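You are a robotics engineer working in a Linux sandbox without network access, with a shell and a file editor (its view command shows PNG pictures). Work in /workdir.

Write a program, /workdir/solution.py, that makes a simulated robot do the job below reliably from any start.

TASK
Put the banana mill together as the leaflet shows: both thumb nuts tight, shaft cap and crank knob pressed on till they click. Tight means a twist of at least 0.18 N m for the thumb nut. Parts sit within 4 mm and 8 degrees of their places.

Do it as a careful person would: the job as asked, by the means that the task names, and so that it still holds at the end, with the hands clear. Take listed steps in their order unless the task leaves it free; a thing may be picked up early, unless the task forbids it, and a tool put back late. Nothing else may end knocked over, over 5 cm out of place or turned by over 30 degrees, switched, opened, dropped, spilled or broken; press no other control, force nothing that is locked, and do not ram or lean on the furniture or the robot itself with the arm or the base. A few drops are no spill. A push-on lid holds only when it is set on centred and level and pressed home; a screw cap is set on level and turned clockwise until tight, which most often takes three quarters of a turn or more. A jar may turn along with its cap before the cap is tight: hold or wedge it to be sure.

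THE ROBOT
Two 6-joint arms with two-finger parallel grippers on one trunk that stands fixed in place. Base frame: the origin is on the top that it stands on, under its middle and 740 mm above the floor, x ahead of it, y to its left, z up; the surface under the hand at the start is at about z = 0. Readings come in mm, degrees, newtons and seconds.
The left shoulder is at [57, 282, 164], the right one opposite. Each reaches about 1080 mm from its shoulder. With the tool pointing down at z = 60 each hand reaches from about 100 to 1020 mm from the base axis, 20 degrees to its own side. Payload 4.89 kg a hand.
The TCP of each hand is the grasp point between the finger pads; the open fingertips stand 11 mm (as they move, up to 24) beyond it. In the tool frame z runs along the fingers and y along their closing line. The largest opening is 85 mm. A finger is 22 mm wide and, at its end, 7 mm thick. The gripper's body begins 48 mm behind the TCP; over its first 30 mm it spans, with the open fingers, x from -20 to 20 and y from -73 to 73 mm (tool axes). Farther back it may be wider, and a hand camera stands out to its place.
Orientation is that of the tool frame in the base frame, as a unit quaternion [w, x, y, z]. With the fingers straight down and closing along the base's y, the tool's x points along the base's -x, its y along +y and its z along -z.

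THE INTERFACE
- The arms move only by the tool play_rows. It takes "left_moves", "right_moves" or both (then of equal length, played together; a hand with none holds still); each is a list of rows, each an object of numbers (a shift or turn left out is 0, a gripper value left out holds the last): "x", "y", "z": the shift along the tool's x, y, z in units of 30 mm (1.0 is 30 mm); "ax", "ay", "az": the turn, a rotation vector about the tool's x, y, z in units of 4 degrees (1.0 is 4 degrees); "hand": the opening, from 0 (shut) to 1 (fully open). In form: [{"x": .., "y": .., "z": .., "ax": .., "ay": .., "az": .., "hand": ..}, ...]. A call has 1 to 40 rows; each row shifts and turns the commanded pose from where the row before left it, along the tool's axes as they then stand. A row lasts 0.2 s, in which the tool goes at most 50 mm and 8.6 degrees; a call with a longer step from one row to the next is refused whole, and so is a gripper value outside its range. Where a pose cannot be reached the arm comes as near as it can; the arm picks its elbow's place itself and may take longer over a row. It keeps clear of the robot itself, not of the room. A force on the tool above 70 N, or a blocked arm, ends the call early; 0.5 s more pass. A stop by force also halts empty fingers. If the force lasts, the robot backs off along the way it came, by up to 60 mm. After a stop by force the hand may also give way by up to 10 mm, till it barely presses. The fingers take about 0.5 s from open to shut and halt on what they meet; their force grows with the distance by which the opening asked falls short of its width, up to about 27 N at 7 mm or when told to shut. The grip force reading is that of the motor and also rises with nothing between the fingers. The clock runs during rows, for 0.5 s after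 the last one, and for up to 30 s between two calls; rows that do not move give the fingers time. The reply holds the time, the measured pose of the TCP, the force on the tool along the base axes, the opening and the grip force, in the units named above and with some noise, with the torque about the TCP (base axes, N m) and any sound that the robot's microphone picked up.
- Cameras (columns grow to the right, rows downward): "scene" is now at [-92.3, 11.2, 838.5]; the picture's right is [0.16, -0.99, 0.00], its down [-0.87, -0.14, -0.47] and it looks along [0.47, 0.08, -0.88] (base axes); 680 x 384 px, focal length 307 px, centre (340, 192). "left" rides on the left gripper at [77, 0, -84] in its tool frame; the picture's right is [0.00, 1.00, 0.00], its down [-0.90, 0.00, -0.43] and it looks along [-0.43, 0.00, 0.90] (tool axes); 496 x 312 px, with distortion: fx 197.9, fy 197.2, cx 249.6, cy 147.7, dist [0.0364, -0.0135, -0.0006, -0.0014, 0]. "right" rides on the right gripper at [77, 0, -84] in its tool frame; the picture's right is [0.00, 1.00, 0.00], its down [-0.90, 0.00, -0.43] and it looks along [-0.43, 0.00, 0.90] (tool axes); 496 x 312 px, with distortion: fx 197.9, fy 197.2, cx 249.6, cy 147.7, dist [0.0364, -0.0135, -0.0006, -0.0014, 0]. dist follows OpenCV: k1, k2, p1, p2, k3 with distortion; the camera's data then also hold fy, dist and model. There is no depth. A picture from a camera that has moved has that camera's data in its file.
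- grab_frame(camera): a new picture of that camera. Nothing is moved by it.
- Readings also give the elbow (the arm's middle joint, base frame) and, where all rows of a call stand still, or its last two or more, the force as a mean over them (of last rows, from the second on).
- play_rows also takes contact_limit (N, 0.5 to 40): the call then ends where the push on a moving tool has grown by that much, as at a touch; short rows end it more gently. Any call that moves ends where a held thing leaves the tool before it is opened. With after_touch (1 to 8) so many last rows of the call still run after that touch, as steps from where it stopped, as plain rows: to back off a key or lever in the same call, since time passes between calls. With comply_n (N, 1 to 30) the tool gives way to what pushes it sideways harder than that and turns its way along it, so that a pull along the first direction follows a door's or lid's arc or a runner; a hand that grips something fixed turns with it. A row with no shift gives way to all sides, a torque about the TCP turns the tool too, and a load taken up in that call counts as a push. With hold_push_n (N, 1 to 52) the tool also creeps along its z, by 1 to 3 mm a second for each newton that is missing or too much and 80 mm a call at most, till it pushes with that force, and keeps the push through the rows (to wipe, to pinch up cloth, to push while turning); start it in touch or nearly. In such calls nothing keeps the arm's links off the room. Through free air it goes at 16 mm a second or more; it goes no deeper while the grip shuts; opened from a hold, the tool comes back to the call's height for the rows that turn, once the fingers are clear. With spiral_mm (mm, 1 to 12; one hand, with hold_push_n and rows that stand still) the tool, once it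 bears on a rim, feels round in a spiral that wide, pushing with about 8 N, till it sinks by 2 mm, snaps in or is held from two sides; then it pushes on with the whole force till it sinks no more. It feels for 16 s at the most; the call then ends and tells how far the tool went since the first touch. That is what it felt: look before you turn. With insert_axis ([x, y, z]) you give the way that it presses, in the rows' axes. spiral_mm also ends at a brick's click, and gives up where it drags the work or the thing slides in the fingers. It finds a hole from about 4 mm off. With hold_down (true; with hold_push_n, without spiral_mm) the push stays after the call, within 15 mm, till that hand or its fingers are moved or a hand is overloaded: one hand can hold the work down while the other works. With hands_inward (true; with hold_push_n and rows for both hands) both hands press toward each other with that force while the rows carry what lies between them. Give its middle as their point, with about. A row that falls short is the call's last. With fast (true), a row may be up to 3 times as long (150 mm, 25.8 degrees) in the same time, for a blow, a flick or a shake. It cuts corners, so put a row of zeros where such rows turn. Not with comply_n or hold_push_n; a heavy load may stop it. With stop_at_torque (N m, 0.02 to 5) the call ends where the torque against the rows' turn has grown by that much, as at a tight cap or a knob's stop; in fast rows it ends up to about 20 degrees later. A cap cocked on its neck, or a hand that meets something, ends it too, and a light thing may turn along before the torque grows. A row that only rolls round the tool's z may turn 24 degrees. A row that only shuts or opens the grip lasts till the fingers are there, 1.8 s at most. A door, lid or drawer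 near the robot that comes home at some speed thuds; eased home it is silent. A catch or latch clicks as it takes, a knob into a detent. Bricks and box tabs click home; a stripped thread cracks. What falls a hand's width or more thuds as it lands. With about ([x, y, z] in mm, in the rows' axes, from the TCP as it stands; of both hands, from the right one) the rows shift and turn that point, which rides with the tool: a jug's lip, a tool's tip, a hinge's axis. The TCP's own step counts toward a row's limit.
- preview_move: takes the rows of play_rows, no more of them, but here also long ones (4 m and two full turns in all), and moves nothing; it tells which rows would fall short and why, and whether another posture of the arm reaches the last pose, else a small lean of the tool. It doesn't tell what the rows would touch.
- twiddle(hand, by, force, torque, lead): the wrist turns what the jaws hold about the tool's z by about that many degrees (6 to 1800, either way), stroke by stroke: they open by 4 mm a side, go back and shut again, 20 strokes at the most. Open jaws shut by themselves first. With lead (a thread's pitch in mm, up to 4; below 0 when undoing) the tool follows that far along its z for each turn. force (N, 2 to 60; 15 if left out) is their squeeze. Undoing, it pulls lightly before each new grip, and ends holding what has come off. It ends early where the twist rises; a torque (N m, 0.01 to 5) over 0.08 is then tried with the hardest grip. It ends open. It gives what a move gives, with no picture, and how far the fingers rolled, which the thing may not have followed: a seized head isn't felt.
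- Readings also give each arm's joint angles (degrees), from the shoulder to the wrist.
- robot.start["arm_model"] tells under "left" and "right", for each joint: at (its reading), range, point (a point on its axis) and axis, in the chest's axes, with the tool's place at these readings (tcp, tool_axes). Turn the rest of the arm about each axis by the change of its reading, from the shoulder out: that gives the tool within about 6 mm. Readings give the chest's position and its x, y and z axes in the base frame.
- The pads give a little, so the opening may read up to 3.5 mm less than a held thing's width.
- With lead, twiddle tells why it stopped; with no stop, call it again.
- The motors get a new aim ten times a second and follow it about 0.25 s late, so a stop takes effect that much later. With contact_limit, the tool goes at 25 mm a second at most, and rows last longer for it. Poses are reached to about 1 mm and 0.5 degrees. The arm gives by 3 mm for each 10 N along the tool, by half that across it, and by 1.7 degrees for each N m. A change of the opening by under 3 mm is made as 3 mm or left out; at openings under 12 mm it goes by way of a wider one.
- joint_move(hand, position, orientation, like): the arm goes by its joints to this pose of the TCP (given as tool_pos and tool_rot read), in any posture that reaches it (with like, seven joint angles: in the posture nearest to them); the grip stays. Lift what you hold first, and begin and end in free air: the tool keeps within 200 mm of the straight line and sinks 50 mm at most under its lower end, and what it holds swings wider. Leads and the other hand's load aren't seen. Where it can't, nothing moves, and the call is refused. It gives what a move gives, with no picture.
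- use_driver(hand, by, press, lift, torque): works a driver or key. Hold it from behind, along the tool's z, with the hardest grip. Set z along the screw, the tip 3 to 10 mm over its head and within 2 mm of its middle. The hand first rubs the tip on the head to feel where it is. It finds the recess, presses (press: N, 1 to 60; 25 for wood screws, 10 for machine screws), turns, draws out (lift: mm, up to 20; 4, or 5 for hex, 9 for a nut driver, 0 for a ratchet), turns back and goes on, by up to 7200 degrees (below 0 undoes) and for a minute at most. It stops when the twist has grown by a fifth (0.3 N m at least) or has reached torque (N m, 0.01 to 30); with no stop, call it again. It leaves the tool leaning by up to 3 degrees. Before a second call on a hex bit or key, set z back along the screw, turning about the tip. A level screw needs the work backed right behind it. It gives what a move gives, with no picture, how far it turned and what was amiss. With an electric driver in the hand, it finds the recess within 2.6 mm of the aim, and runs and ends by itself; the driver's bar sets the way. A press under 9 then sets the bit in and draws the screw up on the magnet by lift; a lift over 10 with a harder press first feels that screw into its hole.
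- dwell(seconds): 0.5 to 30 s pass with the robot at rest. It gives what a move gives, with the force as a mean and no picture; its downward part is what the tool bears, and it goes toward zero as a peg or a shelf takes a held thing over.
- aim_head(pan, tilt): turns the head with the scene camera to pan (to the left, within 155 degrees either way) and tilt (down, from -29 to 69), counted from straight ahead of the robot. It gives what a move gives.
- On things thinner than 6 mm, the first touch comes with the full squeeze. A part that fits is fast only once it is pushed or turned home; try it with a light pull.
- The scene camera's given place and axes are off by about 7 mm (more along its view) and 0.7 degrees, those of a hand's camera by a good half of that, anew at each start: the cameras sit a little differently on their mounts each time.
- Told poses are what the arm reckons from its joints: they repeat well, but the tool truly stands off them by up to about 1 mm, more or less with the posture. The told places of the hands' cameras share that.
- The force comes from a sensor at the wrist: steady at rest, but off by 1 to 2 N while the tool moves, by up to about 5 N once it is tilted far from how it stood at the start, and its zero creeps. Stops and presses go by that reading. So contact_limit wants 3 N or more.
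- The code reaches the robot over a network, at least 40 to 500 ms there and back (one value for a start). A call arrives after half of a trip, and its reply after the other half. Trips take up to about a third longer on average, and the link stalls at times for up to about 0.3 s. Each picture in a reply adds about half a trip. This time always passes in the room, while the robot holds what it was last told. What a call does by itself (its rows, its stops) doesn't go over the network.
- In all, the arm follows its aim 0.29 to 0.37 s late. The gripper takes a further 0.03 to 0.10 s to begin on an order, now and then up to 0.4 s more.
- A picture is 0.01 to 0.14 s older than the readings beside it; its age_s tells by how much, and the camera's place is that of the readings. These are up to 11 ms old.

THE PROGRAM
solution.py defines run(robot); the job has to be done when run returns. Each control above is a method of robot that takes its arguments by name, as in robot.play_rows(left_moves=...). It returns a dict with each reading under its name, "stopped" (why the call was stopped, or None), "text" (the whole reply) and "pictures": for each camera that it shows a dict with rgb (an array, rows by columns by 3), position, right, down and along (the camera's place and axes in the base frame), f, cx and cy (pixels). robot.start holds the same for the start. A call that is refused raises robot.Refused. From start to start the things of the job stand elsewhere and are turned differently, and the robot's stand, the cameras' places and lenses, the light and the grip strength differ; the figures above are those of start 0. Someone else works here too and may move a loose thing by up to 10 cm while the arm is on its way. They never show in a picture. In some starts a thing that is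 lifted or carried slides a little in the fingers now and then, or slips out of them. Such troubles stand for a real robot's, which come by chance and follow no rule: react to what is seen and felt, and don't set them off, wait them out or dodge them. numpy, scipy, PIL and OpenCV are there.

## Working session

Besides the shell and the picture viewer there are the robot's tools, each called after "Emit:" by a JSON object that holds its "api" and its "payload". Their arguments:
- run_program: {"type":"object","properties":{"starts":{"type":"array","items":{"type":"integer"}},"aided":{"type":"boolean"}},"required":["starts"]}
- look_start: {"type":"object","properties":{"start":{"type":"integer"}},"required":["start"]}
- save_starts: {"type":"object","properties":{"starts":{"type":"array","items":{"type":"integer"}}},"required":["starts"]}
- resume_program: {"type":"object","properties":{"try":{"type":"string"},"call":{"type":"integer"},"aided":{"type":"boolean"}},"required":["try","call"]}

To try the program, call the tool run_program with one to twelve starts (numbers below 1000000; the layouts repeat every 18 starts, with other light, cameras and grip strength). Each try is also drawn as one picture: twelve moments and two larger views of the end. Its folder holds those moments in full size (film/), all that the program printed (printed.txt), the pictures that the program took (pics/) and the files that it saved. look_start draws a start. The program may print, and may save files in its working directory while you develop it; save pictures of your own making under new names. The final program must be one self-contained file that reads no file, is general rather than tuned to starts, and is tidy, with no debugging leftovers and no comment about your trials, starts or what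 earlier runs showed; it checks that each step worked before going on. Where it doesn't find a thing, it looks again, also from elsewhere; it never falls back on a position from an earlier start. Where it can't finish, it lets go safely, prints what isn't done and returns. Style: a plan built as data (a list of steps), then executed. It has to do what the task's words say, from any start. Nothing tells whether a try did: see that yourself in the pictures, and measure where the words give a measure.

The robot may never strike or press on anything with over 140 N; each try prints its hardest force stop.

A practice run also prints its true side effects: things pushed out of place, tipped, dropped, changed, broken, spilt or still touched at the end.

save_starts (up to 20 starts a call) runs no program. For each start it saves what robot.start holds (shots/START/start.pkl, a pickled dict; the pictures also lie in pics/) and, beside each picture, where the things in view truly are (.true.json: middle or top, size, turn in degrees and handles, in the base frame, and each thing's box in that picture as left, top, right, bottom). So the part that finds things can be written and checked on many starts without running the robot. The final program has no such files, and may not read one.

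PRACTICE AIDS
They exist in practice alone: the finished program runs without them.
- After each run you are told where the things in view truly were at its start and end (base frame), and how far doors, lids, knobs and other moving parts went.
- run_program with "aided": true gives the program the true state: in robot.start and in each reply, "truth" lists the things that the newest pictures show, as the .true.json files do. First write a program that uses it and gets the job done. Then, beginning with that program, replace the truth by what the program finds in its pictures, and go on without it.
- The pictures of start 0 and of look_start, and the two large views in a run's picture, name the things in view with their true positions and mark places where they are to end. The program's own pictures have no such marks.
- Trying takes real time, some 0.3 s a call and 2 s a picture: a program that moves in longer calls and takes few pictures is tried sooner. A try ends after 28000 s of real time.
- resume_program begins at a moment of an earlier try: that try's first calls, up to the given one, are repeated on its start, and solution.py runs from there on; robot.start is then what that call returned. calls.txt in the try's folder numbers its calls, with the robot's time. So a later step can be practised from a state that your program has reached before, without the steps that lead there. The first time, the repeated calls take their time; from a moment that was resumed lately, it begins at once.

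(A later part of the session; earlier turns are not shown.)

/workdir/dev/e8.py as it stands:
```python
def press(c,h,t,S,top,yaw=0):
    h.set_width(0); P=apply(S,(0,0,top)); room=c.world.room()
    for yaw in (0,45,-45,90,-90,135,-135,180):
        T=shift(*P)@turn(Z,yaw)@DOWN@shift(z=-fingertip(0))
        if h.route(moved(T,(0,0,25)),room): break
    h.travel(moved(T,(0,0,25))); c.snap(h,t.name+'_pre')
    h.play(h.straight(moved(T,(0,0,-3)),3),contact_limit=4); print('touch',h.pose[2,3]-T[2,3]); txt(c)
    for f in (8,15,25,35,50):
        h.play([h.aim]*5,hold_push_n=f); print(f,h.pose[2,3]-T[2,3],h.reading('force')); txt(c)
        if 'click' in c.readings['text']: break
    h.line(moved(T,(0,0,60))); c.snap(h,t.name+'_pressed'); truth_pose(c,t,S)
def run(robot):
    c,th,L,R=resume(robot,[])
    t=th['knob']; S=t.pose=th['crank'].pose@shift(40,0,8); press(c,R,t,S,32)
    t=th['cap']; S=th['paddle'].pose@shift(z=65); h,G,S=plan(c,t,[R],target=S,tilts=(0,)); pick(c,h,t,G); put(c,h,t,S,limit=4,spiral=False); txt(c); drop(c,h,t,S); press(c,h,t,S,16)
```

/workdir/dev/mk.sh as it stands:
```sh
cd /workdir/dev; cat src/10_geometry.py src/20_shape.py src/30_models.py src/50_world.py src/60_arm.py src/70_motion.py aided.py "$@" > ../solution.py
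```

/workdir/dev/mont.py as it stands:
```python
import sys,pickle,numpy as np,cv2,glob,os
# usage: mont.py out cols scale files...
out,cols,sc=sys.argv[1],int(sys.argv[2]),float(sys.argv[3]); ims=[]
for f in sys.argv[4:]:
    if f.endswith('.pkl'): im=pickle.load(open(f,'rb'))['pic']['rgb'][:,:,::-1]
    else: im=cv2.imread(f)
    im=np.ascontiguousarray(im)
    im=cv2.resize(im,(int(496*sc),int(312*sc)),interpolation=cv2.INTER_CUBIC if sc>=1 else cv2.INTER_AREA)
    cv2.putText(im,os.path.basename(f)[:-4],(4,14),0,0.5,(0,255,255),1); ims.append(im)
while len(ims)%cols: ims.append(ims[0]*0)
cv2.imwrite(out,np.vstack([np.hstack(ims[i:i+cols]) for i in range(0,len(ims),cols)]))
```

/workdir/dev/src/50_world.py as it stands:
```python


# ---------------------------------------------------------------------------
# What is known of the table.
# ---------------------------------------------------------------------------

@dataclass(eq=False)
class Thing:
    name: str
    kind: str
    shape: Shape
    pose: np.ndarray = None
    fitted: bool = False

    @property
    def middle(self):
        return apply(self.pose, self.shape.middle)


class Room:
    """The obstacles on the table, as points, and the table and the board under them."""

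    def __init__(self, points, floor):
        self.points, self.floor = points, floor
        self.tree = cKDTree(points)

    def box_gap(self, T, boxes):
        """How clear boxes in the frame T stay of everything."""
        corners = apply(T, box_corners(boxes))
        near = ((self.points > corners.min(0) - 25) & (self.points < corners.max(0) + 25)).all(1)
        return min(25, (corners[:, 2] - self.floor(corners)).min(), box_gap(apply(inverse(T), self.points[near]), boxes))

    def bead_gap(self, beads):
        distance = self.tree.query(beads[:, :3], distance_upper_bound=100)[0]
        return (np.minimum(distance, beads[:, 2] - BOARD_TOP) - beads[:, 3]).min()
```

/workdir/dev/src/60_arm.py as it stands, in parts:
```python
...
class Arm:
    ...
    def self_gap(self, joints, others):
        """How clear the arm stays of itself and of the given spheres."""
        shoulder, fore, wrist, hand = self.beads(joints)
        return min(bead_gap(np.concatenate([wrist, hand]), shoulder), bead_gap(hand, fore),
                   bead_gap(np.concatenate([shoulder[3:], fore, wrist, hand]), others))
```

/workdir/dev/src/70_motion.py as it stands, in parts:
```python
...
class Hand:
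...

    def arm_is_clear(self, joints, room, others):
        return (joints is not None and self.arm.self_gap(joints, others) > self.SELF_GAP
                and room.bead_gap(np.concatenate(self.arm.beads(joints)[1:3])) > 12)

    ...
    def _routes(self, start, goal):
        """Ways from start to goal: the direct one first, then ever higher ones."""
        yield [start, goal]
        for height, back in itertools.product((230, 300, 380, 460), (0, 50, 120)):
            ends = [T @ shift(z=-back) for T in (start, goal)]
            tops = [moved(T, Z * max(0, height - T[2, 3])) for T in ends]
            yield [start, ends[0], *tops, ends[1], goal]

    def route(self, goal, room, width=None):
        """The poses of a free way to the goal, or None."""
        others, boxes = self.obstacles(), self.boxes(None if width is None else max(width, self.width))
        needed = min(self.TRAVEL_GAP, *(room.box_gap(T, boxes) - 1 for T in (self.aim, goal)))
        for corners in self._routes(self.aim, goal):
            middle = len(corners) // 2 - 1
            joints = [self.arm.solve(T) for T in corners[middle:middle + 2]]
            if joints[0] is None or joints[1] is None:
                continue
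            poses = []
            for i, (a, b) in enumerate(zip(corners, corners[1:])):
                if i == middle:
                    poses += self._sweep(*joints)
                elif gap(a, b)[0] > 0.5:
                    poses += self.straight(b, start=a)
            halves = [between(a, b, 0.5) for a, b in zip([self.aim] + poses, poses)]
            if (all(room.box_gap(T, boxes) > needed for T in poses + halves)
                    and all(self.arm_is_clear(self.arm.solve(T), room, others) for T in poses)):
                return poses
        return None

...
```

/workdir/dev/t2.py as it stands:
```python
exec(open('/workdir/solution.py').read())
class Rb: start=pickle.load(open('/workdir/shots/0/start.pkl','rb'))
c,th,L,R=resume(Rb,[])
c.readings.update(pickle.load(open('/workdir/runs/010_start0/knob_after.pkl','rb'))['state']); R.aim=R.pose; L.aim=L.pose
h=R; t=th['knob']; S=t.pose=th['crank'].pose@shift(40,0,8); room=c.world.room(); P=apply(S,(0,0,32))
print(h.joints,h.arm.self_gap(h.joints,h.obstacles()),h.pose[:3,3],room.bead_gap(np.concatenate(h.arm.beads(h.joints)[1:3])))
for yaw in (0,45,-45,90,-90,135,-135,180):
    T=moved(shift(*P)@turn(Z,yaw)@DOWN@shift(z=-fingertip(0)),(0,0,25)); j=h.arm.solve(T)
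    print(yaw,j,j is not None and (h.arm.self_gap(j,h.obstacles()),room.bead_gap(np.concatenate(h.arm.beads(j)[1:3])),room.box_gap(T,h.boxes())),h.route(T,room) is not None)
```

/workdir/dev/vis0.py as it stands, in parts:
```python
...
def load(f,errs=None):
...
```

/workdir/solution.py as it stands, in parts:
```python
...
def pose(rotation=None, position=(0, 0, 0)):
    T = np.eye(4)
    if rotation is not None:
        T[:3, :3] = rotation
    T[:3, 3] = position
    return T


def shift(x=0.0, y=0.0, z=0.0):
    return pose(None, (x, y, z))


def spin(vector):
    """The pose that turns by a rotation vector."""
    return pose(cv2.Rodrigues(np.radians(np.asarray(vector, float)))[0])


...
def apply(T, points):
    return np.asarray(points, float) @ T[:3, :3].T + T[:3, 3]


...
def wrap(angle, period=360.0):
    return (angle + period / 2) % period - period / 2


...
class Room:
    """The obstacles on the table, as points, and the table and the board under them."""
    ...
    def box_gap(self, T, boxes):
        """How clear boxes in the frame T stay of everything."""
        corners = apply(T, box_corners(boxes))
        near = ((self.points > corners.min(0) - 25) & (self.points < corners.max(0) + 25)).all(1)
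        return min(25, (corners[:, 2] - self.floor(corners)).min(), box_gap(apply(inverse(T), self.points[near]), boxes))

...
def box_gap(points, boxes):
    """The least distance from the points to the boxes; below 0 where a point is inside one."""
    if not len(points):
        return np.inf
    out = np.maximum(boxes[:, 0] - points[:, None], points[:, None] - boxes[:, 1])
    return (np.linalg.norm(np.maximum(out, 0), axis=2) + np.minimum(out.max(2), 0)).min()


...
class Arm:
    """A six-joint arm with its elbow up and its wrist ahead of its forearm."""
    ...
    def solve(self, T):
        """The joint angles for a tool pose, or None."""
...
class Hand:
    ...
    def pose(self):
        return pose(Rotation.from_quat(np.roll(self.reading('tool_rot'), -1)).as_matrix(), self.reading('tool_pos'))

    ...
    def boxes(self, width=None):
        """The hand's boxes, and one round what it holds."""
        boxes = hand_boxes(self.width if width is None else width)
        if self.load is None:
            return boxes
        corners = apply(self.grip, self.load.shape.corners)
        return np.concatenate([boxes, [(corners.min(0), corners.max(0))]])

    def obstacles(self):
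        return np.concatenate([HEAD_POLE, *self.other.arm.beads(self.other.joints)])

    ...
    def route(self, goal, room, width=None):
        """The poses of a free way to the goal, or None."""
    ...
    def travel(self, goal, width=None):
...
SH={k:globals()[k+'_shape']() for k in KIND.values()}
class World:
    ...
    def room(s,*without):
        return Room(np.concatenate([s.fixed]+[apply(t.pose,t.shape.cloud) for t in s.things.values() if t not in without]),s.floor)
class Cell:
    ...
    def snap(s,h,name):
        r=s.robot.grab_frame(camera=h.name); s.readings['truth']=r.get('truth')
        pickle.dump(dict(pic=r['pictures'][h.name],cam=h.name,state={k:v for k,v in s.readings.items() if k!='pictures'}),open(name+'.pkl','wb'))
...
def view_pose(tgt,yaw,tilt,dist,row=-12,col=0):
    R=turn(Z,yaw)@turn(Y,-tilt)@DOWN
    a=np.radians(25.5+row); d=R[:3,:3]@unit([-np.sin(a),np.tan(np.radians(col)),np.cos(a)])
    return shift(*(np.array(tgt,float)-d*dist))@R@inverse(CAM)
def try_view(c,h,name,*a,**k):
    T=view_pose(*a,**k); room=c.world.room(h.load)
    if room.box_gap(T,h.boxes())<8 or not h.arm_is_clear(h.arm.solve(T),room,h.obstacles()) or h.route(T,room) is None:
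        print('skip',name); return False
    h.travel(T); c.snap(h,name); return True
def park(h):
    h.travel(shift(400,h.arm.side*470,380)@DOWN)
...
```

```bash
cd /workdir/dev; python3 - <<'EOF'
s=open('src/70_motion.py').read()
s=s.replace("""    def arm_is_clear(self, joints, room, others):
        return (joints is not None and self.arm.self_gap(joints, others) > self.SELF_GAP""","""    def arm_is_clear(self, joints, room, others, least=SELF_GAP):
        return (joints is not None and self.arm.self_gap(joints, others) > least""")
s=s.replace("        for corners in self._routes(self.aim, goal):","        least = min(self.SELF_GAP, self.arm.self_gap(self.joints, others) - 2)\n        for corners in self._routes(self.aim, goal):")
s=s.replace("room, others) for T in poses)","room, others, least) for T in poses)")
open('src/70_motion.py','w').write(s)
EOF
sh mk.sh phys.py e8.py; python3 t2.py | cut -c1-12,100-
```

```text
[ 64.5  12.9
0 [ 58.2  102), 25) True
45 [ 58.2  1103), 25) True
-45 [ 58.2  092), 25) False
90 [ 58.2  192), 25) True
-90 [ 58.2  092), 25) False
135 [ 58.2  092), 25) True
-135 [  58.27013042114), 25) True
180 [  58.2 013042114), 25) True
```

Emit:
{"api": "resume_program", "payload": {"try": "010_start0", "call": 16, "aided": true}}

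```text
start 0: the program crashed; ended at 47 s after 12 calls; force stops 0; side effects: none; picture: runs/012_start0/film.png
truly, at the start (base frame, mm): yellow catch cup middle [175.0, 304.0, 20.0], turned 131.0 degrees; mill hopper middle [443.0, 382.0, 48.0], turned -109.0 degrees; sieve plate middle [292.0, 480.0, 28.0], turned 73.0 degrees; masher paddle middle [492.0, 14.0, 53.0], turned -93.0 degrees; spacer sleeve middle [522.0, -147.0, 38.0], turned 131.0 degrees; spacer sleeve middle [410.0, -200.0, 38.0], turned -175.0 degrees; bridge bar middle [260.0, 120.0, 30.0], turned -90.0 degrees; mill crank middle [195.0, 77.0, 12.0], turned -84.0 degrees; thumb nut middle [386.0, -259.0, 24.0], turned -164.0 degrees; thumb nut middle [363.0, -212.0, 24.0], turned -112.0 degrees; shaft cap middle [497.0, 80.0, 24.0], turned -16.0 degrees; crank knob middle [315.0, -10.0, 27.0], turned 113.0 degrees; mill leaflet middle [647.0, 120.0, 133.0], turned -90.0 degrees; mill base middle [375.0, 120.0, 93.0], turned -90.0 degrees; green prep board middle [375.0, 120.0, 15.0], turned -90.0 degrees
truly, at the end (base frame, mm): mill hopper middle [443.0, 382.0, 48.0], turned -109.0 degrees; sieve plate middle [292.0, 480.0, 28.0], turned 73.0 degrees; masher paddle middle [492.0, 14.0, 53.0], turned -93.0 degrees; spacer sleeve middle [522.0, -147.0, 38.0], turned 131.0 degrees; spacer sleeve middle [410.0, -200.0, 38.0], turned -175.0 degrees; bridge bar middle [260.0, 120.0, 30.0], turned -90.0 degrees; mill crank middle [195.0, 77.0, 12.0], turned -84.0 degrees; thumb nut middle [363.0, -212.0, 24.0], turned -112.0 degrees; shaft cap middle [497.0, 80.0, 24.0], turned -16.0 degrees; crank knob middle [198.0, 56.0, 26.0], turned -127.0 degrees; mill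 base middle [375.0, 120.0, 93.0], turned -90.0 degrees; mill leaflet middle [647.0, 120.0, 133.0], turned -90.0 degrees; green prep board middle [375.0, 120.0, 15.0], turned -90.0 degrees
  stopped: stopped in row 10 (right hand): the force on the tool changed by as much as was asked; the commanded pose now lies on the row's line, as far along as the tool got
touch 3.183219244700595
   TXT ["stopped in row 10 (right hand): the force on the tool changed by as much as was asked; the commanded pose now lies on the row's line, as far along as the tool got"]
8 2.9832192447005923 [-0.2, -0.5, 7.9]
   TXT []
15 2.883219244700598 [0.0, 0.0, 15.3]
   TXT []
25 1.883219244700598 [-1.8, -3.5, 23.1]
   TXT ['heard: snap']
35 1.7832192447005895 [-2.9, -5.4, 36.2]
   TXT []
50 1.6832192447005951 [-4.1, -8.6, 49.0]
   TXT []
   truth [198.0, 56.0, 26.0] -127.0 0
cap ('right', array([ 0. , 30. , 90. ,  3. , 11.7]))
Traceback (most recent call last):
  File "solution.py", line 792, in run
    t=th['cap']; S=th['paddle'].pose@shift(z=65); h,G,S=plan(c,t,[R],target=S,tilts=(0,)); pick(c,h,t,G); put(c,h,t,S,limit=4,spiral=False); txt(c); drop(c,h,t,S); press(c,h,t,S,16)
                                                                                           ~~~~^^^^^^^^^
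  File "solution.py", line 758, in pick
    h.travel(T@shift(z=-60),w+14); c.snap(h,t.name+'_hover'); h.line(T,20); settle(h,T); info(c,h,'at')
    ~~~~~~~~^^^^^^^^^^^^^^^^^^^^^
  File "solution.py", line 628, in travel
    raise Trouble(f'the {self.name} hand did not arrive ({stopped or "out of reach"})')
<run_path>.Trouble: the right hand did not arrive (out of reach)
```

```bash
cd /workdir; grep -v "stopped in row.*changed by" runs/012_start0/printed.txt | cut -c1-400; python3 dev/mont.py pics/m.png 3 1.1 runs/010_start0/{knob_hover,knob_held,knob_over2,knob_after}.pkl runs/012_start0/{knob_pre,knob_pressed,cap_over2,cap_after,cap_pressed}.pkl
```

```text
touch 3.183219244700595
8 2.9832192447005923 [-0.2, -0.5, 7.9]
   TXT []
15 2.883219244700598 [0.0, 0.0, 15.3]
   TXT []
25 1.883219244700598 [-1.8, -3.5, 23.1]
   TXT ['heard: snap']
35 1.7832192447005895 [-2.9, -5.4, 36.2]
   TXT []
50 1.6832192447005951 [-4.1, -8.6, 49.0]
   TXT []
   truth [198.0, 56.0, 26.0] -127.0 0
cap ('right', array([ 0. , 30. , 90. ,  3. , 11.7]))
Traceback (most recent call last):
  File "solution.py", line 792, in run
    t=th['cap']; S=th['paddle'].pose@shift(z=65); h,G,S=plan(c,t,[R],target=S,tilts=(0,)); pick(c,h,t,G); put(c,h,t,S,limit=4,spiral=False); txt(c); drop(c,h,t,S); press(c,h,t,S,16)
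                                                                                           ~~~~^^^^^^^^^
  File "solution.py", line 758, in pick
    h.travel(T@shift(z=-60),w+14); c.snap(h,t.name+'_hover'); h.line(T,20); settle(h,T); info(c,h,'at')
    ~~~~~~~~^^^^^^^^^^^^^^^^^^^^^
  File "solution.py", line 628, in travel
    raise Trouble(f'the {self.name} hand did not arrive ({stopped or "out of reach"})')
<run_path>.Trouble: the right hand did not arrive (out of reach)Traceback (most recent call last):
  File "/workdir/dev/mont.py", line 5, in <module>
    if f.endswith('.pkl'): im=pickle.load(open(f,'rb'))['pic']['rgb'][:,:,::-1]
                                          ~~~~^^^^^^^^
FileNotFoundError: [Errno 2] No such file or directory: 'runs/012_start0/cap_over2.pkl'
```

```bash
cd /workdir/dev; python3 - <<'EOF'
import pickle
for n in ('knob_pre','knob_pressed'):
    s=pickle.load(open(f'/workdir/runs/012_start0/{n}.pkl','rb'))['state']; print(s['right_tool_pos'],s['right_tool_rot'],s['right_width'],s.get('heard'),list(s))
EOF
cat ../runs/012_start0/calls.txt | tail -13
```

```text
[197.1, 55.4, 88.5] [-0.002, -0.001, 1.0, -0.001] 0.0 None ['stopped', 'text', 'time_s', 'left_tool_pos', 'left_tool_rot', 'left_force', 'left_moment', 'left_width', 'left_gripper_force', 'left_joint angles', 'left_elbow', 'right_tool_pos', 'right_tool_rot', 'right_force', 'right_moment', 'right_width', 'right_gripper_force', 'right_joint angles', 'right_elbow', 'chest position', 'chest axes', 'head pan, tilt', 'taken', 'truth', 'arm_model', 'left_mean force', 'right_mean force', "right joints allow a turn about the tool's z of"]
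[197.0, 54.0, 104.9] [0.0, -0.001, 1.0, -0.004] 0.0 snap ['stopped', 'text', 'time_s', 'left_tool_pos', 'left_tool_rot', 'left_force', 'left_moment', 'left_width', 'left_gripper_force', 'left_joint angles', 'left_elbow', 'right_tool_pos', 'right_tool_rot', 'right_force', 'right_moment', 'right_width', 'right_gripper_force', 'right_joint angles', 'right_elbow', 'chest position', 'chest axes', 'head pan, tilt', 'taken', 'truth', 'arm_model', 'left_mean force', 'right_mean force', "right joints allow a turn about the tool's z of", 'stopped in row 10 (right hand)', 'heard']
16 24.5 s grab_frame
17 26.0 s play_rows
18 30.4 s play_rows
19 30.4 s grab_frame
20 33.0 s play_rows
21 34.7 s play_rows
22 36.4 s play_rows
23 38.1 s play_rows
24 39.8 s play_rows
25 41.5 s play_rows
26 42.8 s play_rows
27 42.8 s grab_frame
28 46.9 s play_rows
```

```bash
cd /workdir/dev; cat > e9.py <<'EOF'
def blind_room():
    return Room(np.array([[0,0,-999.]]),lambda p: np.clip(185+(p[:,0]-560)*0.8,185,275))
def vantage(h,room,tgt,dist,yaws,tilts):
    best=[]
    for yaw in yaws:
        for tilt in tilts:
            T=view_pose(tgt,yaw,tilt,dist,-10); j=h.arm.solve(T)
            if j is None or room.box_gap(T,h.boxes())<10 or not h.arm_is_clear(j,room,h.obstacles()): continue
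            best.append((abs(tilt)*2+np.abs(j-h.joints).max()*0.3+abs(wrap(yaw-yaws[0]))*0.3,yaw,tilt,T))
    for cost,yaw,tilt,T in sorted(best,key=lambda b:b[0]):
        if h.route(T,room) is not None: return T,yaw,tilt
    return None,None,None
def run(robot):
    c=Cell(robot); L,R=c.hands['left'],c.hands['right']; real=c.world.room; br=blind_room()
    c.world.room=lambda *a: br
    pickle.dump(robot.start,open('start.pkl','wb'))
    b=c.world.things['base'].pose[:3,3]+[0,0,15]
    for h in sorted((L,R),key=lambda h:-h.pose[1,3]*h.arm.side): park(h)
    for h,tg in ((L,((200,440),(440,440),(440,180),(200,180))),(R,((200,-340),(440,-340),(440,-80),(200,-80)))):
        for k,p in enumerate(tg):
            for dist in (320,360):
                T,yaw,tilt=vantage(h,br,(*p,16),dist,[0,30,-30,60,-60,90,-90,120,-120],(0,-15,15,-30,-45))
                if T is not None: break
            print(h.name,p,dist,yaw,tilt)
            if T is not None: h.travel(T); c.snap(h,'sur_%s%d'%(h.name[0],k))
        for k,(yaw,tilt,dist,row) in enumerate(((0,0,310,-8),(80,25,330,-5),(-80,0,300,-18),(0,-25,330,0))):
            try_view(c,h,'cal_%s%d'%(h.name[0],k),b,yaw,tilt,dist,row)
        c.world.room=lambda *a: Room(np.concatenate([c.world.fixed,apply(c.world.things['base'].pose,SH['base'].cloud)]),lambda p:np.full(len(p),95.))
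        for k,(yaw,tilt,dist,row) in enumerate(((20,30,230,-10),)):
            try_view(c,h,'cal_%s%d'%(h.name[0],k+4),b,yaw,tilt,dist,row)
        park(h)
        c.world.room=lambda *a: br
EOF
sh mk.sh e9.py; cat > fake.py <<'EOF'
class Fake:
    """kinematic stand-in"""
    class Refused(Exception): pass
    def __init__(s,n):
        s.start=pickle.load(open(f'/workdir/shots/{n}/start.pkl','rb')); s.arms={h:Arm(h,s.start) for h in ('left','right')}; s.r=dict(s.start); s.rows=0
        if not s.start.get('truth') or 1:
            import json,glob
            tr={}
            for f in glob.glob(f'/workdir/shots/{n}/pics/*.true.json'):
                d=json.load(open(f)); d=d['things'] if isinstance(d,dict) else d
                for t in d: tr[(t['name'],tuple(t['centre']))]=t
            s.start['truth']=list(tr.values())
        s.T={h:pose(Rotation.from_quat(np.roll(s.start[h+'_tool_rot'],-1)).as_matrix(),s.start[h+'_tool_pos']) for h in s.arms}
    def play_rows(s,**k):
        for h in s.arms:
            for r in k.get(h+'_moves',[]):
                s.T[h]=s.T[h]@shift(r['x']*30,r['y']*30,r['z']*30)@spin([4*r['ax'],4*r['ay'],4*r['az']]); s.rows+=1
            s.r[h+'_tool_pos']=s.T[h][:3,3]; s.r[h+'_tool_rot']=np.roll(Rotation.from_matrix(s.T[h][:3,:3]).as_quat(),1); s.r[h+'_joint angles']=np.insert(s.arms[h].solve(s.T[h]),2,0)
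        return dict(s.r,stopped=None)
    def grab_frame(s,camera): return s.start
EOF
mkdir -p /tmp/w; cat > t2.py <<'EOF'
exec(open('/workdir/solution.py').read()); exec(open('/workdir/dev/fake.py').read())
import os; os.chdir('/tmp/w')
for n in (0,1,7):
    f=Fake(n); run(f); print(n,f.rows)
EOF
time python3 t2.py
```

```text
left (200, 440) 320 0 -15
left (440, 440) 320 0 0
left (440, 180) 320 0 0
left (200, 180) 320 0 0
right (200, -340) 320 0 -15
right (440, -340) 320 0 0
right (440, -80) 320 0 0
right (200, -80) 320 0 0
0 250
left (200, 440) 320 0 -15
left (440, 440) 320 0 0
left (440, 180) 320 0 0
left (200, 180) 320 0 0
right (200, -340) 320 0 -15
right (440, -340) 320 0 0
right (440, -80) 320 0 0
right (200, -80) 320 0 0
1 252
left (200, 440) 320 0 -15
left (440, 440) 320 0 0
left (440, 180) 320 0 0
left (200, 180) 320 0 0
right (200, -340) 320 0 -15
right (440, -340) 320 0 0
right (440, -80) 320 0 0
right (200, -80) 320 0 0
7 245
real	0m3.159s
user	0m3.022s
sys	0m0.127s
```

Emit:
{"api": "run_program", "payload": {"starts": [1,2,3,4,5,6,7,8,9], "aided": true}}

```text
start 1: the program ran to its end; ended at 76 s after 40 calls; force stops 0; side effects: none; picture: runs/013_start1/film.png
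truly, at the start (base frame, mm): yellow catch cup middle [161.0, 90.0, 20.0], turned 167.0 degrees; mill hopper middle [417.0, 340.0, 48.0], turned 68.0 degrees; sieve plate middle [250.0, 279.0, 28.0], turned 21.0 degrees; masher paddle middle [418.0, -132.0, 53.0], turned -33.0 degrees; spacer sleeve middle [415.0, -217.0, 38.0], turned -122.0 degrees; spacer sleeve middle [527.0, -339.0, 38.0], turned 172.0 degrees; bridge bar middle [260.0, 20.0, 30.0], turned -90.0 degrees; mill crank middle [289.0, -211.0, 28.0], turned 30.0 degrees; thumb nut middle [340.0, -330.0, 24.0], turned 128.0 degrees; thumb nut middle [472.0, -396.0, 13.0], turned 2.0 degrees; crank knob middle [217.0, -206.0, 27.0], turned 14.0 degrees; mill leaflet middle [647.0, 20.0, 133.0], turned -90.0 degrees; mill base middle [375.0, 20.0, 93.0], turned -90.0 degrees; green prep board middle [375.0, 20.0, 15.0], turned -90.0 degrees
truly, at the end (base frame, mm): yellow catch cup middle [161.0, 90.0, 20.0], turned 167.0 degrees; mill hopper middle [417.0, 340.0, 48.0], turned 68.0 degrees; sieve plate middle [250.0, 279.0, 28.0], turned 21.0 degrees; masher paddle middle [418.0, -132.0, 53.0], turned -33.0 degrees; spacer sleeve middle [415.0, -217.0, 38.0], turned -122.0 degrees; spacer sleeve middle [527.0, -339.0, 38.0], turned 172.0 degrees; bridge bar middle [260.0, 20.0, 30.0], turned -90.0 degrees; mill crank middle [289.0, -211.0, 28.0], turned 30.0 degrees; thumb nut middle [340.0, -330.0, 24.0], turned 128.0 degrees; thumb nut middle [472.0, -396.0, 13.0], turned 2.0 degrees; shaft cap middle [327.0, -119.0, 24.0], turned -179.0 degrees; crank knob middle [217.0, -206.0, 27.0], turned 14.0 degrees
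left (200, 440) 320 0 -15
left (440, 440) 320 0 0
left (440, 180) 320 0 0
left (200, 180) 320 0 0
right (200, -340) 320 0 -15
right (440, -340) 320 0 0
right (440, -80) 320 0 0
right (200, -80) 320 0 0

start 2: the program ran to its end; ended at 84 s after 40 calls; force stops 0; side effects: none; picture: runs/013_start2/film.png
truly, at the start (base frame, mm): yellow catch cup middle [162.0, 257.0, 20.0], turned -120.0 degrees; mill hopper middle [448.0, 426.0, 48.0], turned -95.0 degrees; sieve plate middle [311.0, 300.0, 28.0], turned 119.0 degrees; masher paddle middle [489.0, -4.0, 53.0], turned 96.0 degrees; spacer sleeve middle [526.0, -259.0, 38.0], turned -2.0 degrees; spacer sleeve middle [417.0, -242.0, 38.0], turned -118.0 degrees; bridge bar middle [260.0, 120.0, 30.0], turned -90.0 degrees; mill crank middle [175.0, 181.0, 10.0], turned -118.0 degrees; thumb nut middle [334.0, -158.0, 24.0], turned 138.0 degrees; thumb nut middle [510.0, -196.0, 24.0], turned -101.0 degrees; shaft cap middle [490.0, -94.0, 24.0], turned 165.0 degrees; crank knob middle [166.0, -111.0, 11.0], turned -65.0 degrees; mill leaflet middle [647.0, 120.0, 133.0], turned -90.0 degrees; mill base middle [375.0, 120.0, 93.0], turned -90.0 degrees; green prep board middle [375.0, 120.0, 15.0], turned -90.0 degrees
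truly, at the end (base frame, mm): yellow catch cup middle [162.0, 257.0, 20.0], turned -120.0 degrees; mill hopper middle [448.0, 426.0, 48.0], turned -95.0 degrees; sieve plate middle [311.0, 300.0, 28.0], turned 119.0 degrees; masher paddle middle [489.0, -4.0, 53.0], turned 96.0 degrees; spacer sleeve middle [526.0, -259.0, 38.0], turned -2.0 degrees; spacer sleeve middle [417.0, -242.0, 38.0], turned -118.0 degrees; bridge bar middle [260.0, 120.0, 30.0], turned -90.0 degrees; mill crank middle [175.0, 181.0, 10.0], turned -118.0 degrees; thumb nut middle [334.0, -158.0, 24.0], turned 138.0 degrees; thumb nut middle [510.0, -196.0, 24.0], turned -101.0 degrees; shaft cap middle [490.0, -94.0, 24.0], turned 165.0 degrees; crank knob middle [166.0, -111.0, 11.0], turned -65.0 degrees
left (200, 440) 320 0 -15
left (440, 440) 320 0 0
left (440, 180) 320 0 0
left (200, 180) 320 0 0
right (200, -340) 320 0 -15
right (440, -340) 320 0 0
right (440, -80) 320 0 0
right (200, -80) 320 0 0

start 3: the program ran to its end; ended at 82 s after 40 calls; force stops 0; side effects: none; picture: runs/013_start3/film.png
truly, at the start (base frame, mm): mill hopper middle [461.0, 497.0, 48.0], turned 60.0 degrees; masher paddle middle [436.0, 15.0, 53.0], turned 81.0 degrees; spacer sleeve middle [447.0, -193.0, 38.0], turned -97.0 degrees; spacer sleeve middle [533.0, -114.0, 38.0], turned -121.0 degrees; bridge bar middle [260.0, 170.0, 30.0], turned -90.0 degrees; mill crank middle [192.0, 192.0, 21.0], turned -139.0 degrees; thumb nut middle [374.0, -191.0, 24.0], turned -66.0 degrees; thumb nut middle [501.0, -72.0, 24.0], turned 81.0 degrees; shaft cap middle [457.0, 216.0, 24.0], turned -105.0 degrees; crank knob middle [280.0, -201.0, 27.0], turned 131.0 degrees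; mill leaflet middle [647.0, 170.0, 133.0], turned -90.0 degrees; mill base middle [375.0, 170.0, 93.0], turned -90.0 degrees; green prep board middle [375.0, 170.0, 15.0], turned -90.0 degrees
truly, at the end (base frame, mm): yellow catch cup middle [188.0, 304.0, 29.0], turned 93.0 degrees; mill hopper middle [461.0, 497.0, 48.0], turned 60.0 degrees; sieve plate middle [260.0, 452.0, 28.0], turned 29.0 degrees; masher paddle middle [436.0, 15.0, 53.0], turned 81.0 degrees; spacer sleeve middle [447.0, -193.0, 38.0], turned -97.0 degrees; spacer sleeve middle [533.0, -114.0, 38.0], turned -121.0 degrees; bridge bar middle [260.0, 170.0, 30.0], turned -90.0 degrees; mill crank middle [192.0, 192.0, 21.0], turned -139.0 degrees; thumb nut middle [374.0, -191.0, 24.0], turned -66.0 degrees; thumb nut middle [501.0, -72.0, 24.0], turned 81.0 degrees; shaft cap middle [457.0, 216.0, 24.0], turned -105.0 degrees; crank knob middle [280.0, -201.0, 27.0], turned 131.0 degrees
left (200, 440) 320 0 -15
left (440, 440) 320 0 0
left (440, 180) 320 0 0
left (200, 180) 320 0 0
right (200, -340) 320 0 -15
right (440, -340) 320 0 0
right (440, -80) 320 0 0
right (200, -80) 320 0 0

start 4: the program crashed; ended at 0 s after 0 calls; force stops 0; side effects: none; picture: runs/013_start4/film.png
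truly, at the start (base frame, mm): yellow catch cup middle [193.0, 259.0, 30.0], turned -59.0 degrees; mill hopper middle [453.0, 398.0, 48.0], turned 117.0 degrees; masher paddle middle [420.0, -49.0, 53.0], turned -88.0 degrees; spacer sleeve middle [524.0, -212.0, 38.0], turned 79.0 degrees; spacer sleeve middle [428.0, -229.0, 38.0], turned 0.0 degrees; bridge bar middle [260.0, 120.0, 30.0], turned -90.0 degrees; mill crank middle [173.0, -125.0, 10.0], turned 122.0 degrees; thumb nut middle [347.0, -273.0, 24.0], turned -179.0 degrees; thumb nut middle [330.0, -230.0, 24.0], turned -174.0 degrees; shaft cap middle [472.0, 62.0, 24.0], turned -162.0 degrees; crank knob middle [259.0, -108.0, 27.0], turned -17.0 degrees; mill leaflet middle [647.0, 120.0, 133.0], turned -90.0 degrees
truly, at the end (base frame, mm): yellow catch cup middle [193.0, 259.0, 30.0], turned -59.0 degrees; mill hopper middle [453.0, 398.0, 48.0], turned 117.0 degrees; masher paddle middle [420.0, -49.0, 53.0], turned -88.0 degrees; spacer sleeve middle [524.0, -212.0, 38.0], turned 79.0 degrees; spacer sleeve middle [428.0, -229.0, 38.0], turned 0.0 degrees; bridge bar middle [260.0, 120.0, 30.0], turned -90.0 degrees; mill crank middle [173.0, -125.0, 10.0], turned 122.0 degrees; thumb nut middle [347.0, -273.0, 24.0], turned -179.0 degrees; thumb nut middle [330.0, -230.0, 24.0], turned -174.0 degrees; shaft cap middle [472.0, 62.0, 24.0], turned -162.0 degrees; crank knob middle [259.0, -108.0, 27.0], turned -17.0 degrees; mill leaflet middle [647.0, 120.0, 133.0], turned -90.0 degrees
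Traceback (most recent call last):
  File "solution.py", line 697, in run
    b=c.world.things['base'].pose[:3,3]+[0,0,15]
      ~~~~~~~~~~~~~~^^^^^^^^
KeyError: 'base'

start 5: the program ran to its end; ended at 81 s after 40 calls; force stops 0; side effects: none; picture: runs/013_start5/film.png
truly, at the start (base frame, mm): yellow catch cup middle [173.0, 57.0, 20.0], turned 159.0 degrees; mill hopper middle [440.0, 355.0, 48.0], turned 7.0 degrees; sieve plate middle [247.0, 346.0, 28.0], turned 25.0 degrees; masher paddle middle [484.0, 0.0, 53.0], turned 67.0 degrees; spacer sleeve middle [428.0, -188.0, 38.0], turned 144.0 degrees; spacer sleeve middle [360.0, -267.0, 38.0], turned 58.0 degrees; bridge bar middle [260.0, 70.0, 30.0], turned -90.0 degrees; mill crank middle [231.0, -214.0, 28.0], turned 50.0 degrees; thumb nut middle [488.0, -312.0, 24.0], turned -110.0 degrees; thumb nut middle [363.0, -217.0, 24.0], turned 37.0 degrees; shaft cap middle [466.0, 206.0, 24.0], turned 130.0 degrees; crank knob middle [298.0, -169.0, 27.0], turned -176.0 degrees; mill leaflet middle [647.0, 70.0, 133.0], turned -90.0 degrees; mill base middle [375.0, 70.0, 93.0], turned -90.0 degrees; green prep board middle [375.0, 70.0, 15.0], turned -90.0 degrees
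truly, at the end (base frame, mm): yellow catch cup middle [173.0, 57.0, 20.0], turned 159.0 degrees; mill hopper middle [440.0, 355.0, 48.0], turned 7.0 degrees; sieve plate middle [247.0, 346.0, 28.0], turned 25.0 degrees; masher paddle middle [484.0, 0.0, 53.0], turned 67.0 degrees; spacer sleeve middle [428.0, -188.0, 38.0], turned 144.0 degrees; spacer sleeve middle [360.0, -267.0, 38.0], turned 58.0 degrees; bridge bar middle [260.0, 70.0, 30.0], turned -90.0 degrees; mill crank middle [231.0, -214.0, 28.0], turned 50.0 degrees; thumb nut middle [488.0, -312.0, 24.0], turned -110.0 degrees; thumb nut middle [363.0, -217.0, 24.0], turned 37.0 degrees; shaft cap middle [466.0, 206.0, 24.0], turned 130.0 degrees; crank knob middle [298.0, -169.0, 27.0], turned -176.0 degrees
left (200, 440) 320 0 -15
left (440, 440) 320 0 0
left (440, 180) 320 0 0
left (200, 180) 320 0 0
right (200, -340) 320 0 -15
right (440, -340) 320 0 0
right (440, -80) 320 0 0
right (200, -80) 320 0 0

start 6: the program ran to its end; ended at 70 s after 40 calls; force stops 0; side effects: none; picture: runs/013_start6/film.png
truly, at the start (base frame, mm): yellow catch cup middle [221.0, 253.0, 36.0], turned 148.0 degrees; mill hopper middle [435.0, 350.0, 48.0], turned -90.0 degrees; sieve plate middle [308.0, 446.0, 28.0], turned -175.0 degrees; masher paddle middle [478.0, 124.0, 53.0], turned -167.0 degrees; spacer sleeve middle [355.0, -253.0, 38.0], turned -136.0 degrees; spacer sleeve middle [510.0, -159.0, 38.0], turned -64.0 degrees; bridge bar middle [260.0, 120.0, 30.0], turned -90.0 degrees; mill crank middle [187.0, 160.0, 12.0], turned -84.0 degrees; thumb nut middle [337.0, -133.0, 24.0], turned 46.0 degrees; thumb nut middle [462.0, -266.0, 24.0], turned 43.0 degrees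; shaft cap middle [337.0, 256.0, 24.0], turned -37.0 degrees; crank knob middle [231.0, -179.0, 27.0], turned -168.0 degrees; mill leaflet middle [647.0, 120.0, 133.0], turned -90.0 degrees; mill base middle [375.0, 120.0, 93.0], turned -90.0 degrees; green prep board middle [375.0, 120.0, 15.0], turned -90.0 degrees
truly, at the end (base frame, mm): yellow catch cup middle [221.0, 253.0, 36.0], turned 148.0 degrees; mill hopper middle [435.0, 350.0, 48.0], turned -90.0 degrees; sieve plate middle [308.0, 446.0, 28.0], turned -175.0 degrees; masher paddle middle [478.0, 124.0, 53.0], turned -167.0 degrees; spacer sleeve middle [355.0, -253.0, 38.0], turned -136.0 degrees; spacer sleeve middle [510.0, -159.0, 38.0], turned -64.0 degrees; bridge bar middle [260.0, 120.0, 30.0], turned -90.0 degrees; mill crank middle [187.0, 160.0, 12.0], turned -84.0 degrees; thumb nut middle [337.0, -133.0, 24.0], turned 46.0 degrees; thumb nut middle [462.0, -266.0, 24.0], turned 43.0 degrees; shaft cap middle [337.0, 256.0, 24.0], turned -37.0 degrees; crank knob middle [231.0, -179.0, 27.0], turned -168.0 degrees
left (200, 440) 320 0 -15
left (440, 440) 320 0 0
left (440, 180) 320 0 0
left (200, 180) 320 0 0
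right (200, -340) 320 0 -15
right (440, -340) 320 0 0
right (440, -80) 320 0 0
right (200, -80) 320 0 0

start 7: the program ran to its end; ended at 71 s after 40 calls; force stops 0; side effects: none; picture: runs/013_start7/film.png
truly, at the start (base frame, mm): yellow catch cup middle [115.0, -8.0, 20.0], turned -18.0 degrees; mill hopper middle [388.0, 331.0, 48.0], turned 158.0 degrees; sieve plate middle [117.0, 205.0, 12.0], turned 113.0 degrees; masher paddle middle [442.0, -11.0, 53.0], turned 103.0 degrees; spacer sleeve middle [276.0, -305.0, 38.0], turned 9.0 degrees; spacer sleeve middle [384.0, -160.0, 38.0], turned 103.0 degrees; bridge bar middle [210.0, 70.0, 30.0], turned -90.0 degrees; mill crank middle [254.0, -189.0, 28.0], turned 167.0 degrees; thumb nut middle [447.0, -194.0, 24.0], turned -127.0 degrees; thumb nut middle [347.0, -346.0, 14.0], turned -3.0 degrees; shaft cap middle [462.0, 140.0, 24.0], turned 27.0 degrees; crank knob middle [248.0, -247.0, 27.0], turned -147.0 degrees; mill leaflet middle [597.0, 70.0, 133.0], turned -90.0 degrees; mill base middle [325.0, 70.0, 93.0], turned -90.0 degrees; green prep board middle [325.0, 70.0, 15.0], turned -90.0 degrees
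truly, at the end (base frame, mm): yellow catch cup middle [115.0, -8.0, 20.0], turned -18.0 degrees; mill hopper middle [388.0, 331.0, 48.0], turned 158.0 degrees; sieve plate middle [117.0, 205.0, 12.0], turned 113.0 degrees; masher paddle middle [442.0, -11.0, 53.0], turned 103.0 degrees; spacer sleeve middle [276.0, -305.0, 38.0], turned 9.0 degrees; spacer sleeve middle [384.0, -160.0, 38.0], turned 103.0 degrees; bridge bar middle [210.0, 70.0, 30.0], turned -90.0 degrees; mill crank middle [254.0, -189.0, 28.0], turned 167.0 degrees; thumb nut middle [447.0, -194.0, 24.0], turned -127.0 degrees; thumb nut middle [347.0, -346.0, 14.0], turned -3.0 degrees; shaft cap middle [462.0, 140.0, 24.0], turned 27.0 degrees; crank knob middle [248.0, -247.0, 27.0], turned -147.0 degrees
left (200, 440) 320 0 -15
left (440, 440) 320 0 0
left (440, 180) 320 0 0
left (200, 180) 320 0 0
right (200, -340) 320 0 -15
right (440, -340) 320 0 0
right (440, -80) 320 0 0
right (200, -80) 320 0 0

start 8: the program ran to its end; ended at 74 s after 40 calls; force stops 0; side effects: none; picture: runs/013_start8/film.png
truly, at the start (base frame, mm): yellow catch cup middle [184.0, 36.0, 28.0], turned 20.0 degrees; mill hopper middle [466.0, 329.0, 48.0], turned 34.0 degrees; sieve plate middle [203.0, 225.0, 26.0], turned 32.0 degrees; masher paddle middle [394.0, -155.0, 53.0], turned -170.0 degrees; spacer sleeve middle [415.0, -333.0, 38.0], turned -168.0 degrees; spacer sleeve middle [497.0, -278.0, 38.0], turned 176.0 degrees; bridge bar middle [260.0, 20.0, 30.0], turned -90.0 degrees; mill crank middle [238.0, -290.0, 28.0], turned -180.0 degrees; thumb nut middle [505.0, -230.0, 24.0], turned 5.0 degrees; thumb nut middle [519.0, -354.0, 24.0], turned 90.0 degrees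; shaft cap middle [331.0, -177.0, 24.0], turned 6.0 degrees; crank knob middle [298.0, 62.0, 27.0], turned 93.0 degrees; mill leaflet middle [647.0, 20.0, 133.0], turned -90.0 degrees; mill base middle [375.0, 20.0, 93.0], turned -90.0 degrees; green prep board middle [375.0, 20.0, 15.0], turned -90.0 degrees
truly, at the end (base frame, mm): yellow catch cup middle [184.0, 36.0, 28.0], turned 20.0 degrees; mill hopper middle [466.0, 329.0, 48.0], turned 34.0 degrees; sieve plate middle [203.0, 225.0, 26.0], turned 32.0 degrees; masher paddle middle [394.0, -155.0, 53.0], turned -170.0 degrees; spacer sleeve middle [415.0, -333.0, 38.0], turned -168.0 degrees; spacer sleeve middle [497.0, -278.0, 38.0], turned 176.0 degrees; bridge bar middle [260.0, 20.0, 30.0], turned -90.0 degrees; mill crank middle [238.0, -290.0, 28.0], turned -180.0 degrees; thumb nut middle [505.0, -230.0, 24.0], turned 5.0 degrees; thumb nut middle [519.0, -354.0, 24.0], turned 90.0 degrees; shaft cap middle [331.0, -177.0, 24.0], turned 6.0 degrees; crank knob middle [298.0, 62.0, 27.0], turned 93.0 degrees
left (200, 440) 320 0 -15
left (440, 440) 320 0 0
left (440, 180) 320 0 0
left (200, 180) 320 0 0
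right (200, -340) 320 0 -15
right (440, -340) 320 0 0
right (440, -80) 320 0 0
right (200, -80) 320 0 0

start 9: the program ran to its end; ended at 73 s after 40 calls; force stops 0; side effects: none; picture: runs/013_start9/film.png
truly, at the start (base frame, mm): yellow catch cup middle [178.0, 268.0, 20.0], turned 95.0 degrees; mill hopper middle [462.0, 409.0, 48.0], turned 107.0 degrees; masher paddle middle [492.0, 165.0, 53.0], turned 108.0 degrees; spacer sleeve middle [497.0, -89.0, 38.0], turned 59.0 degrees; spacer sleeve middle [456.0, -101.0, 38.0], turned -54.0 degrees; bridge bar middle [260.0, 170.0, 30.0], turned -90.0 degrees; mill crank middle [162.0, 127.0, 12.0], turned 59.0 degrees; thumb nut middle [466.0, -198.0, 24.0], turned 116.0 degrees; thumb nut middle [328.0, -152.0, 24.0], turned -112.0 degrees; shaft cap middle [336.0, 48.0, 24.0], turned -62.0 degrees; crank knob middle [266.0, -76.0, 27.0], turned -46.0 degrees; mill leaflet middle [647.0, 170.0, 133.0], turned -90.0 degrees; mill base middle [375.0, 170.0, 93.0], turned -90.0 degrees; green prep board middle [375.0, 170.0, 15.0], turned -90.0 degrees
truly, at the end (base frame, mm): yellow catch cup middle [178.0, 268.0, 20.0], turned 95.0 degrees; mill hopper middle [462.0, 409.0, 48.0], turned 107.0 degrees; sieve plate middle [301.0, 543.0, 28.0], turned 126.0 degrees; masher paddle middle [492.0, 165.0, 53.0], turned 108.0 degrees; spacer sleeve middle [497.0, -89.0, 38.0], turned 59.0 degrees; spacer sleeve middle [456.0, -101.0, 38.0], turned -54.0 degrees; bridge bar middle [260.0, 170.0, 30.0], turned -90.0 degrees; mill crank middle [162.0, 127.0, 12.0], turned 59.0 degrees; thumb nut middle [466.0, -198.0, 24.0], turned 116.0 degrees; thumb nut middle [328.0,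 -152.0, 24.0], turned -112.0 degrees; shaft cap middle [336.0, 48.0, 24.0], turned -62.0 degrees; crank knob middle [266.0, -76.0, 27.0], turned -46.0 degrees
left (200, 440) 320 0 -15
left (440, 440) 320 0 0
left (440, 180) 320 0 0
left (200, 180) 320 0 0
right (200, -340) 320 0 -15
right (440, -340) 320 0 0
right (440, -80) 320 0 0
right (200, -80) 320 0 0
```

```bash
ls /workdir/runs
```

```text
002_start8
003_start8
004_start0
005_start0
006_start0
007_start0
008_start0
009_start0
010_start0
011_start0
012_start0
013_start1
013_start2
013_start3
013_start4
013_start5
013_start6
013_start7
013_start8
013_start9
```

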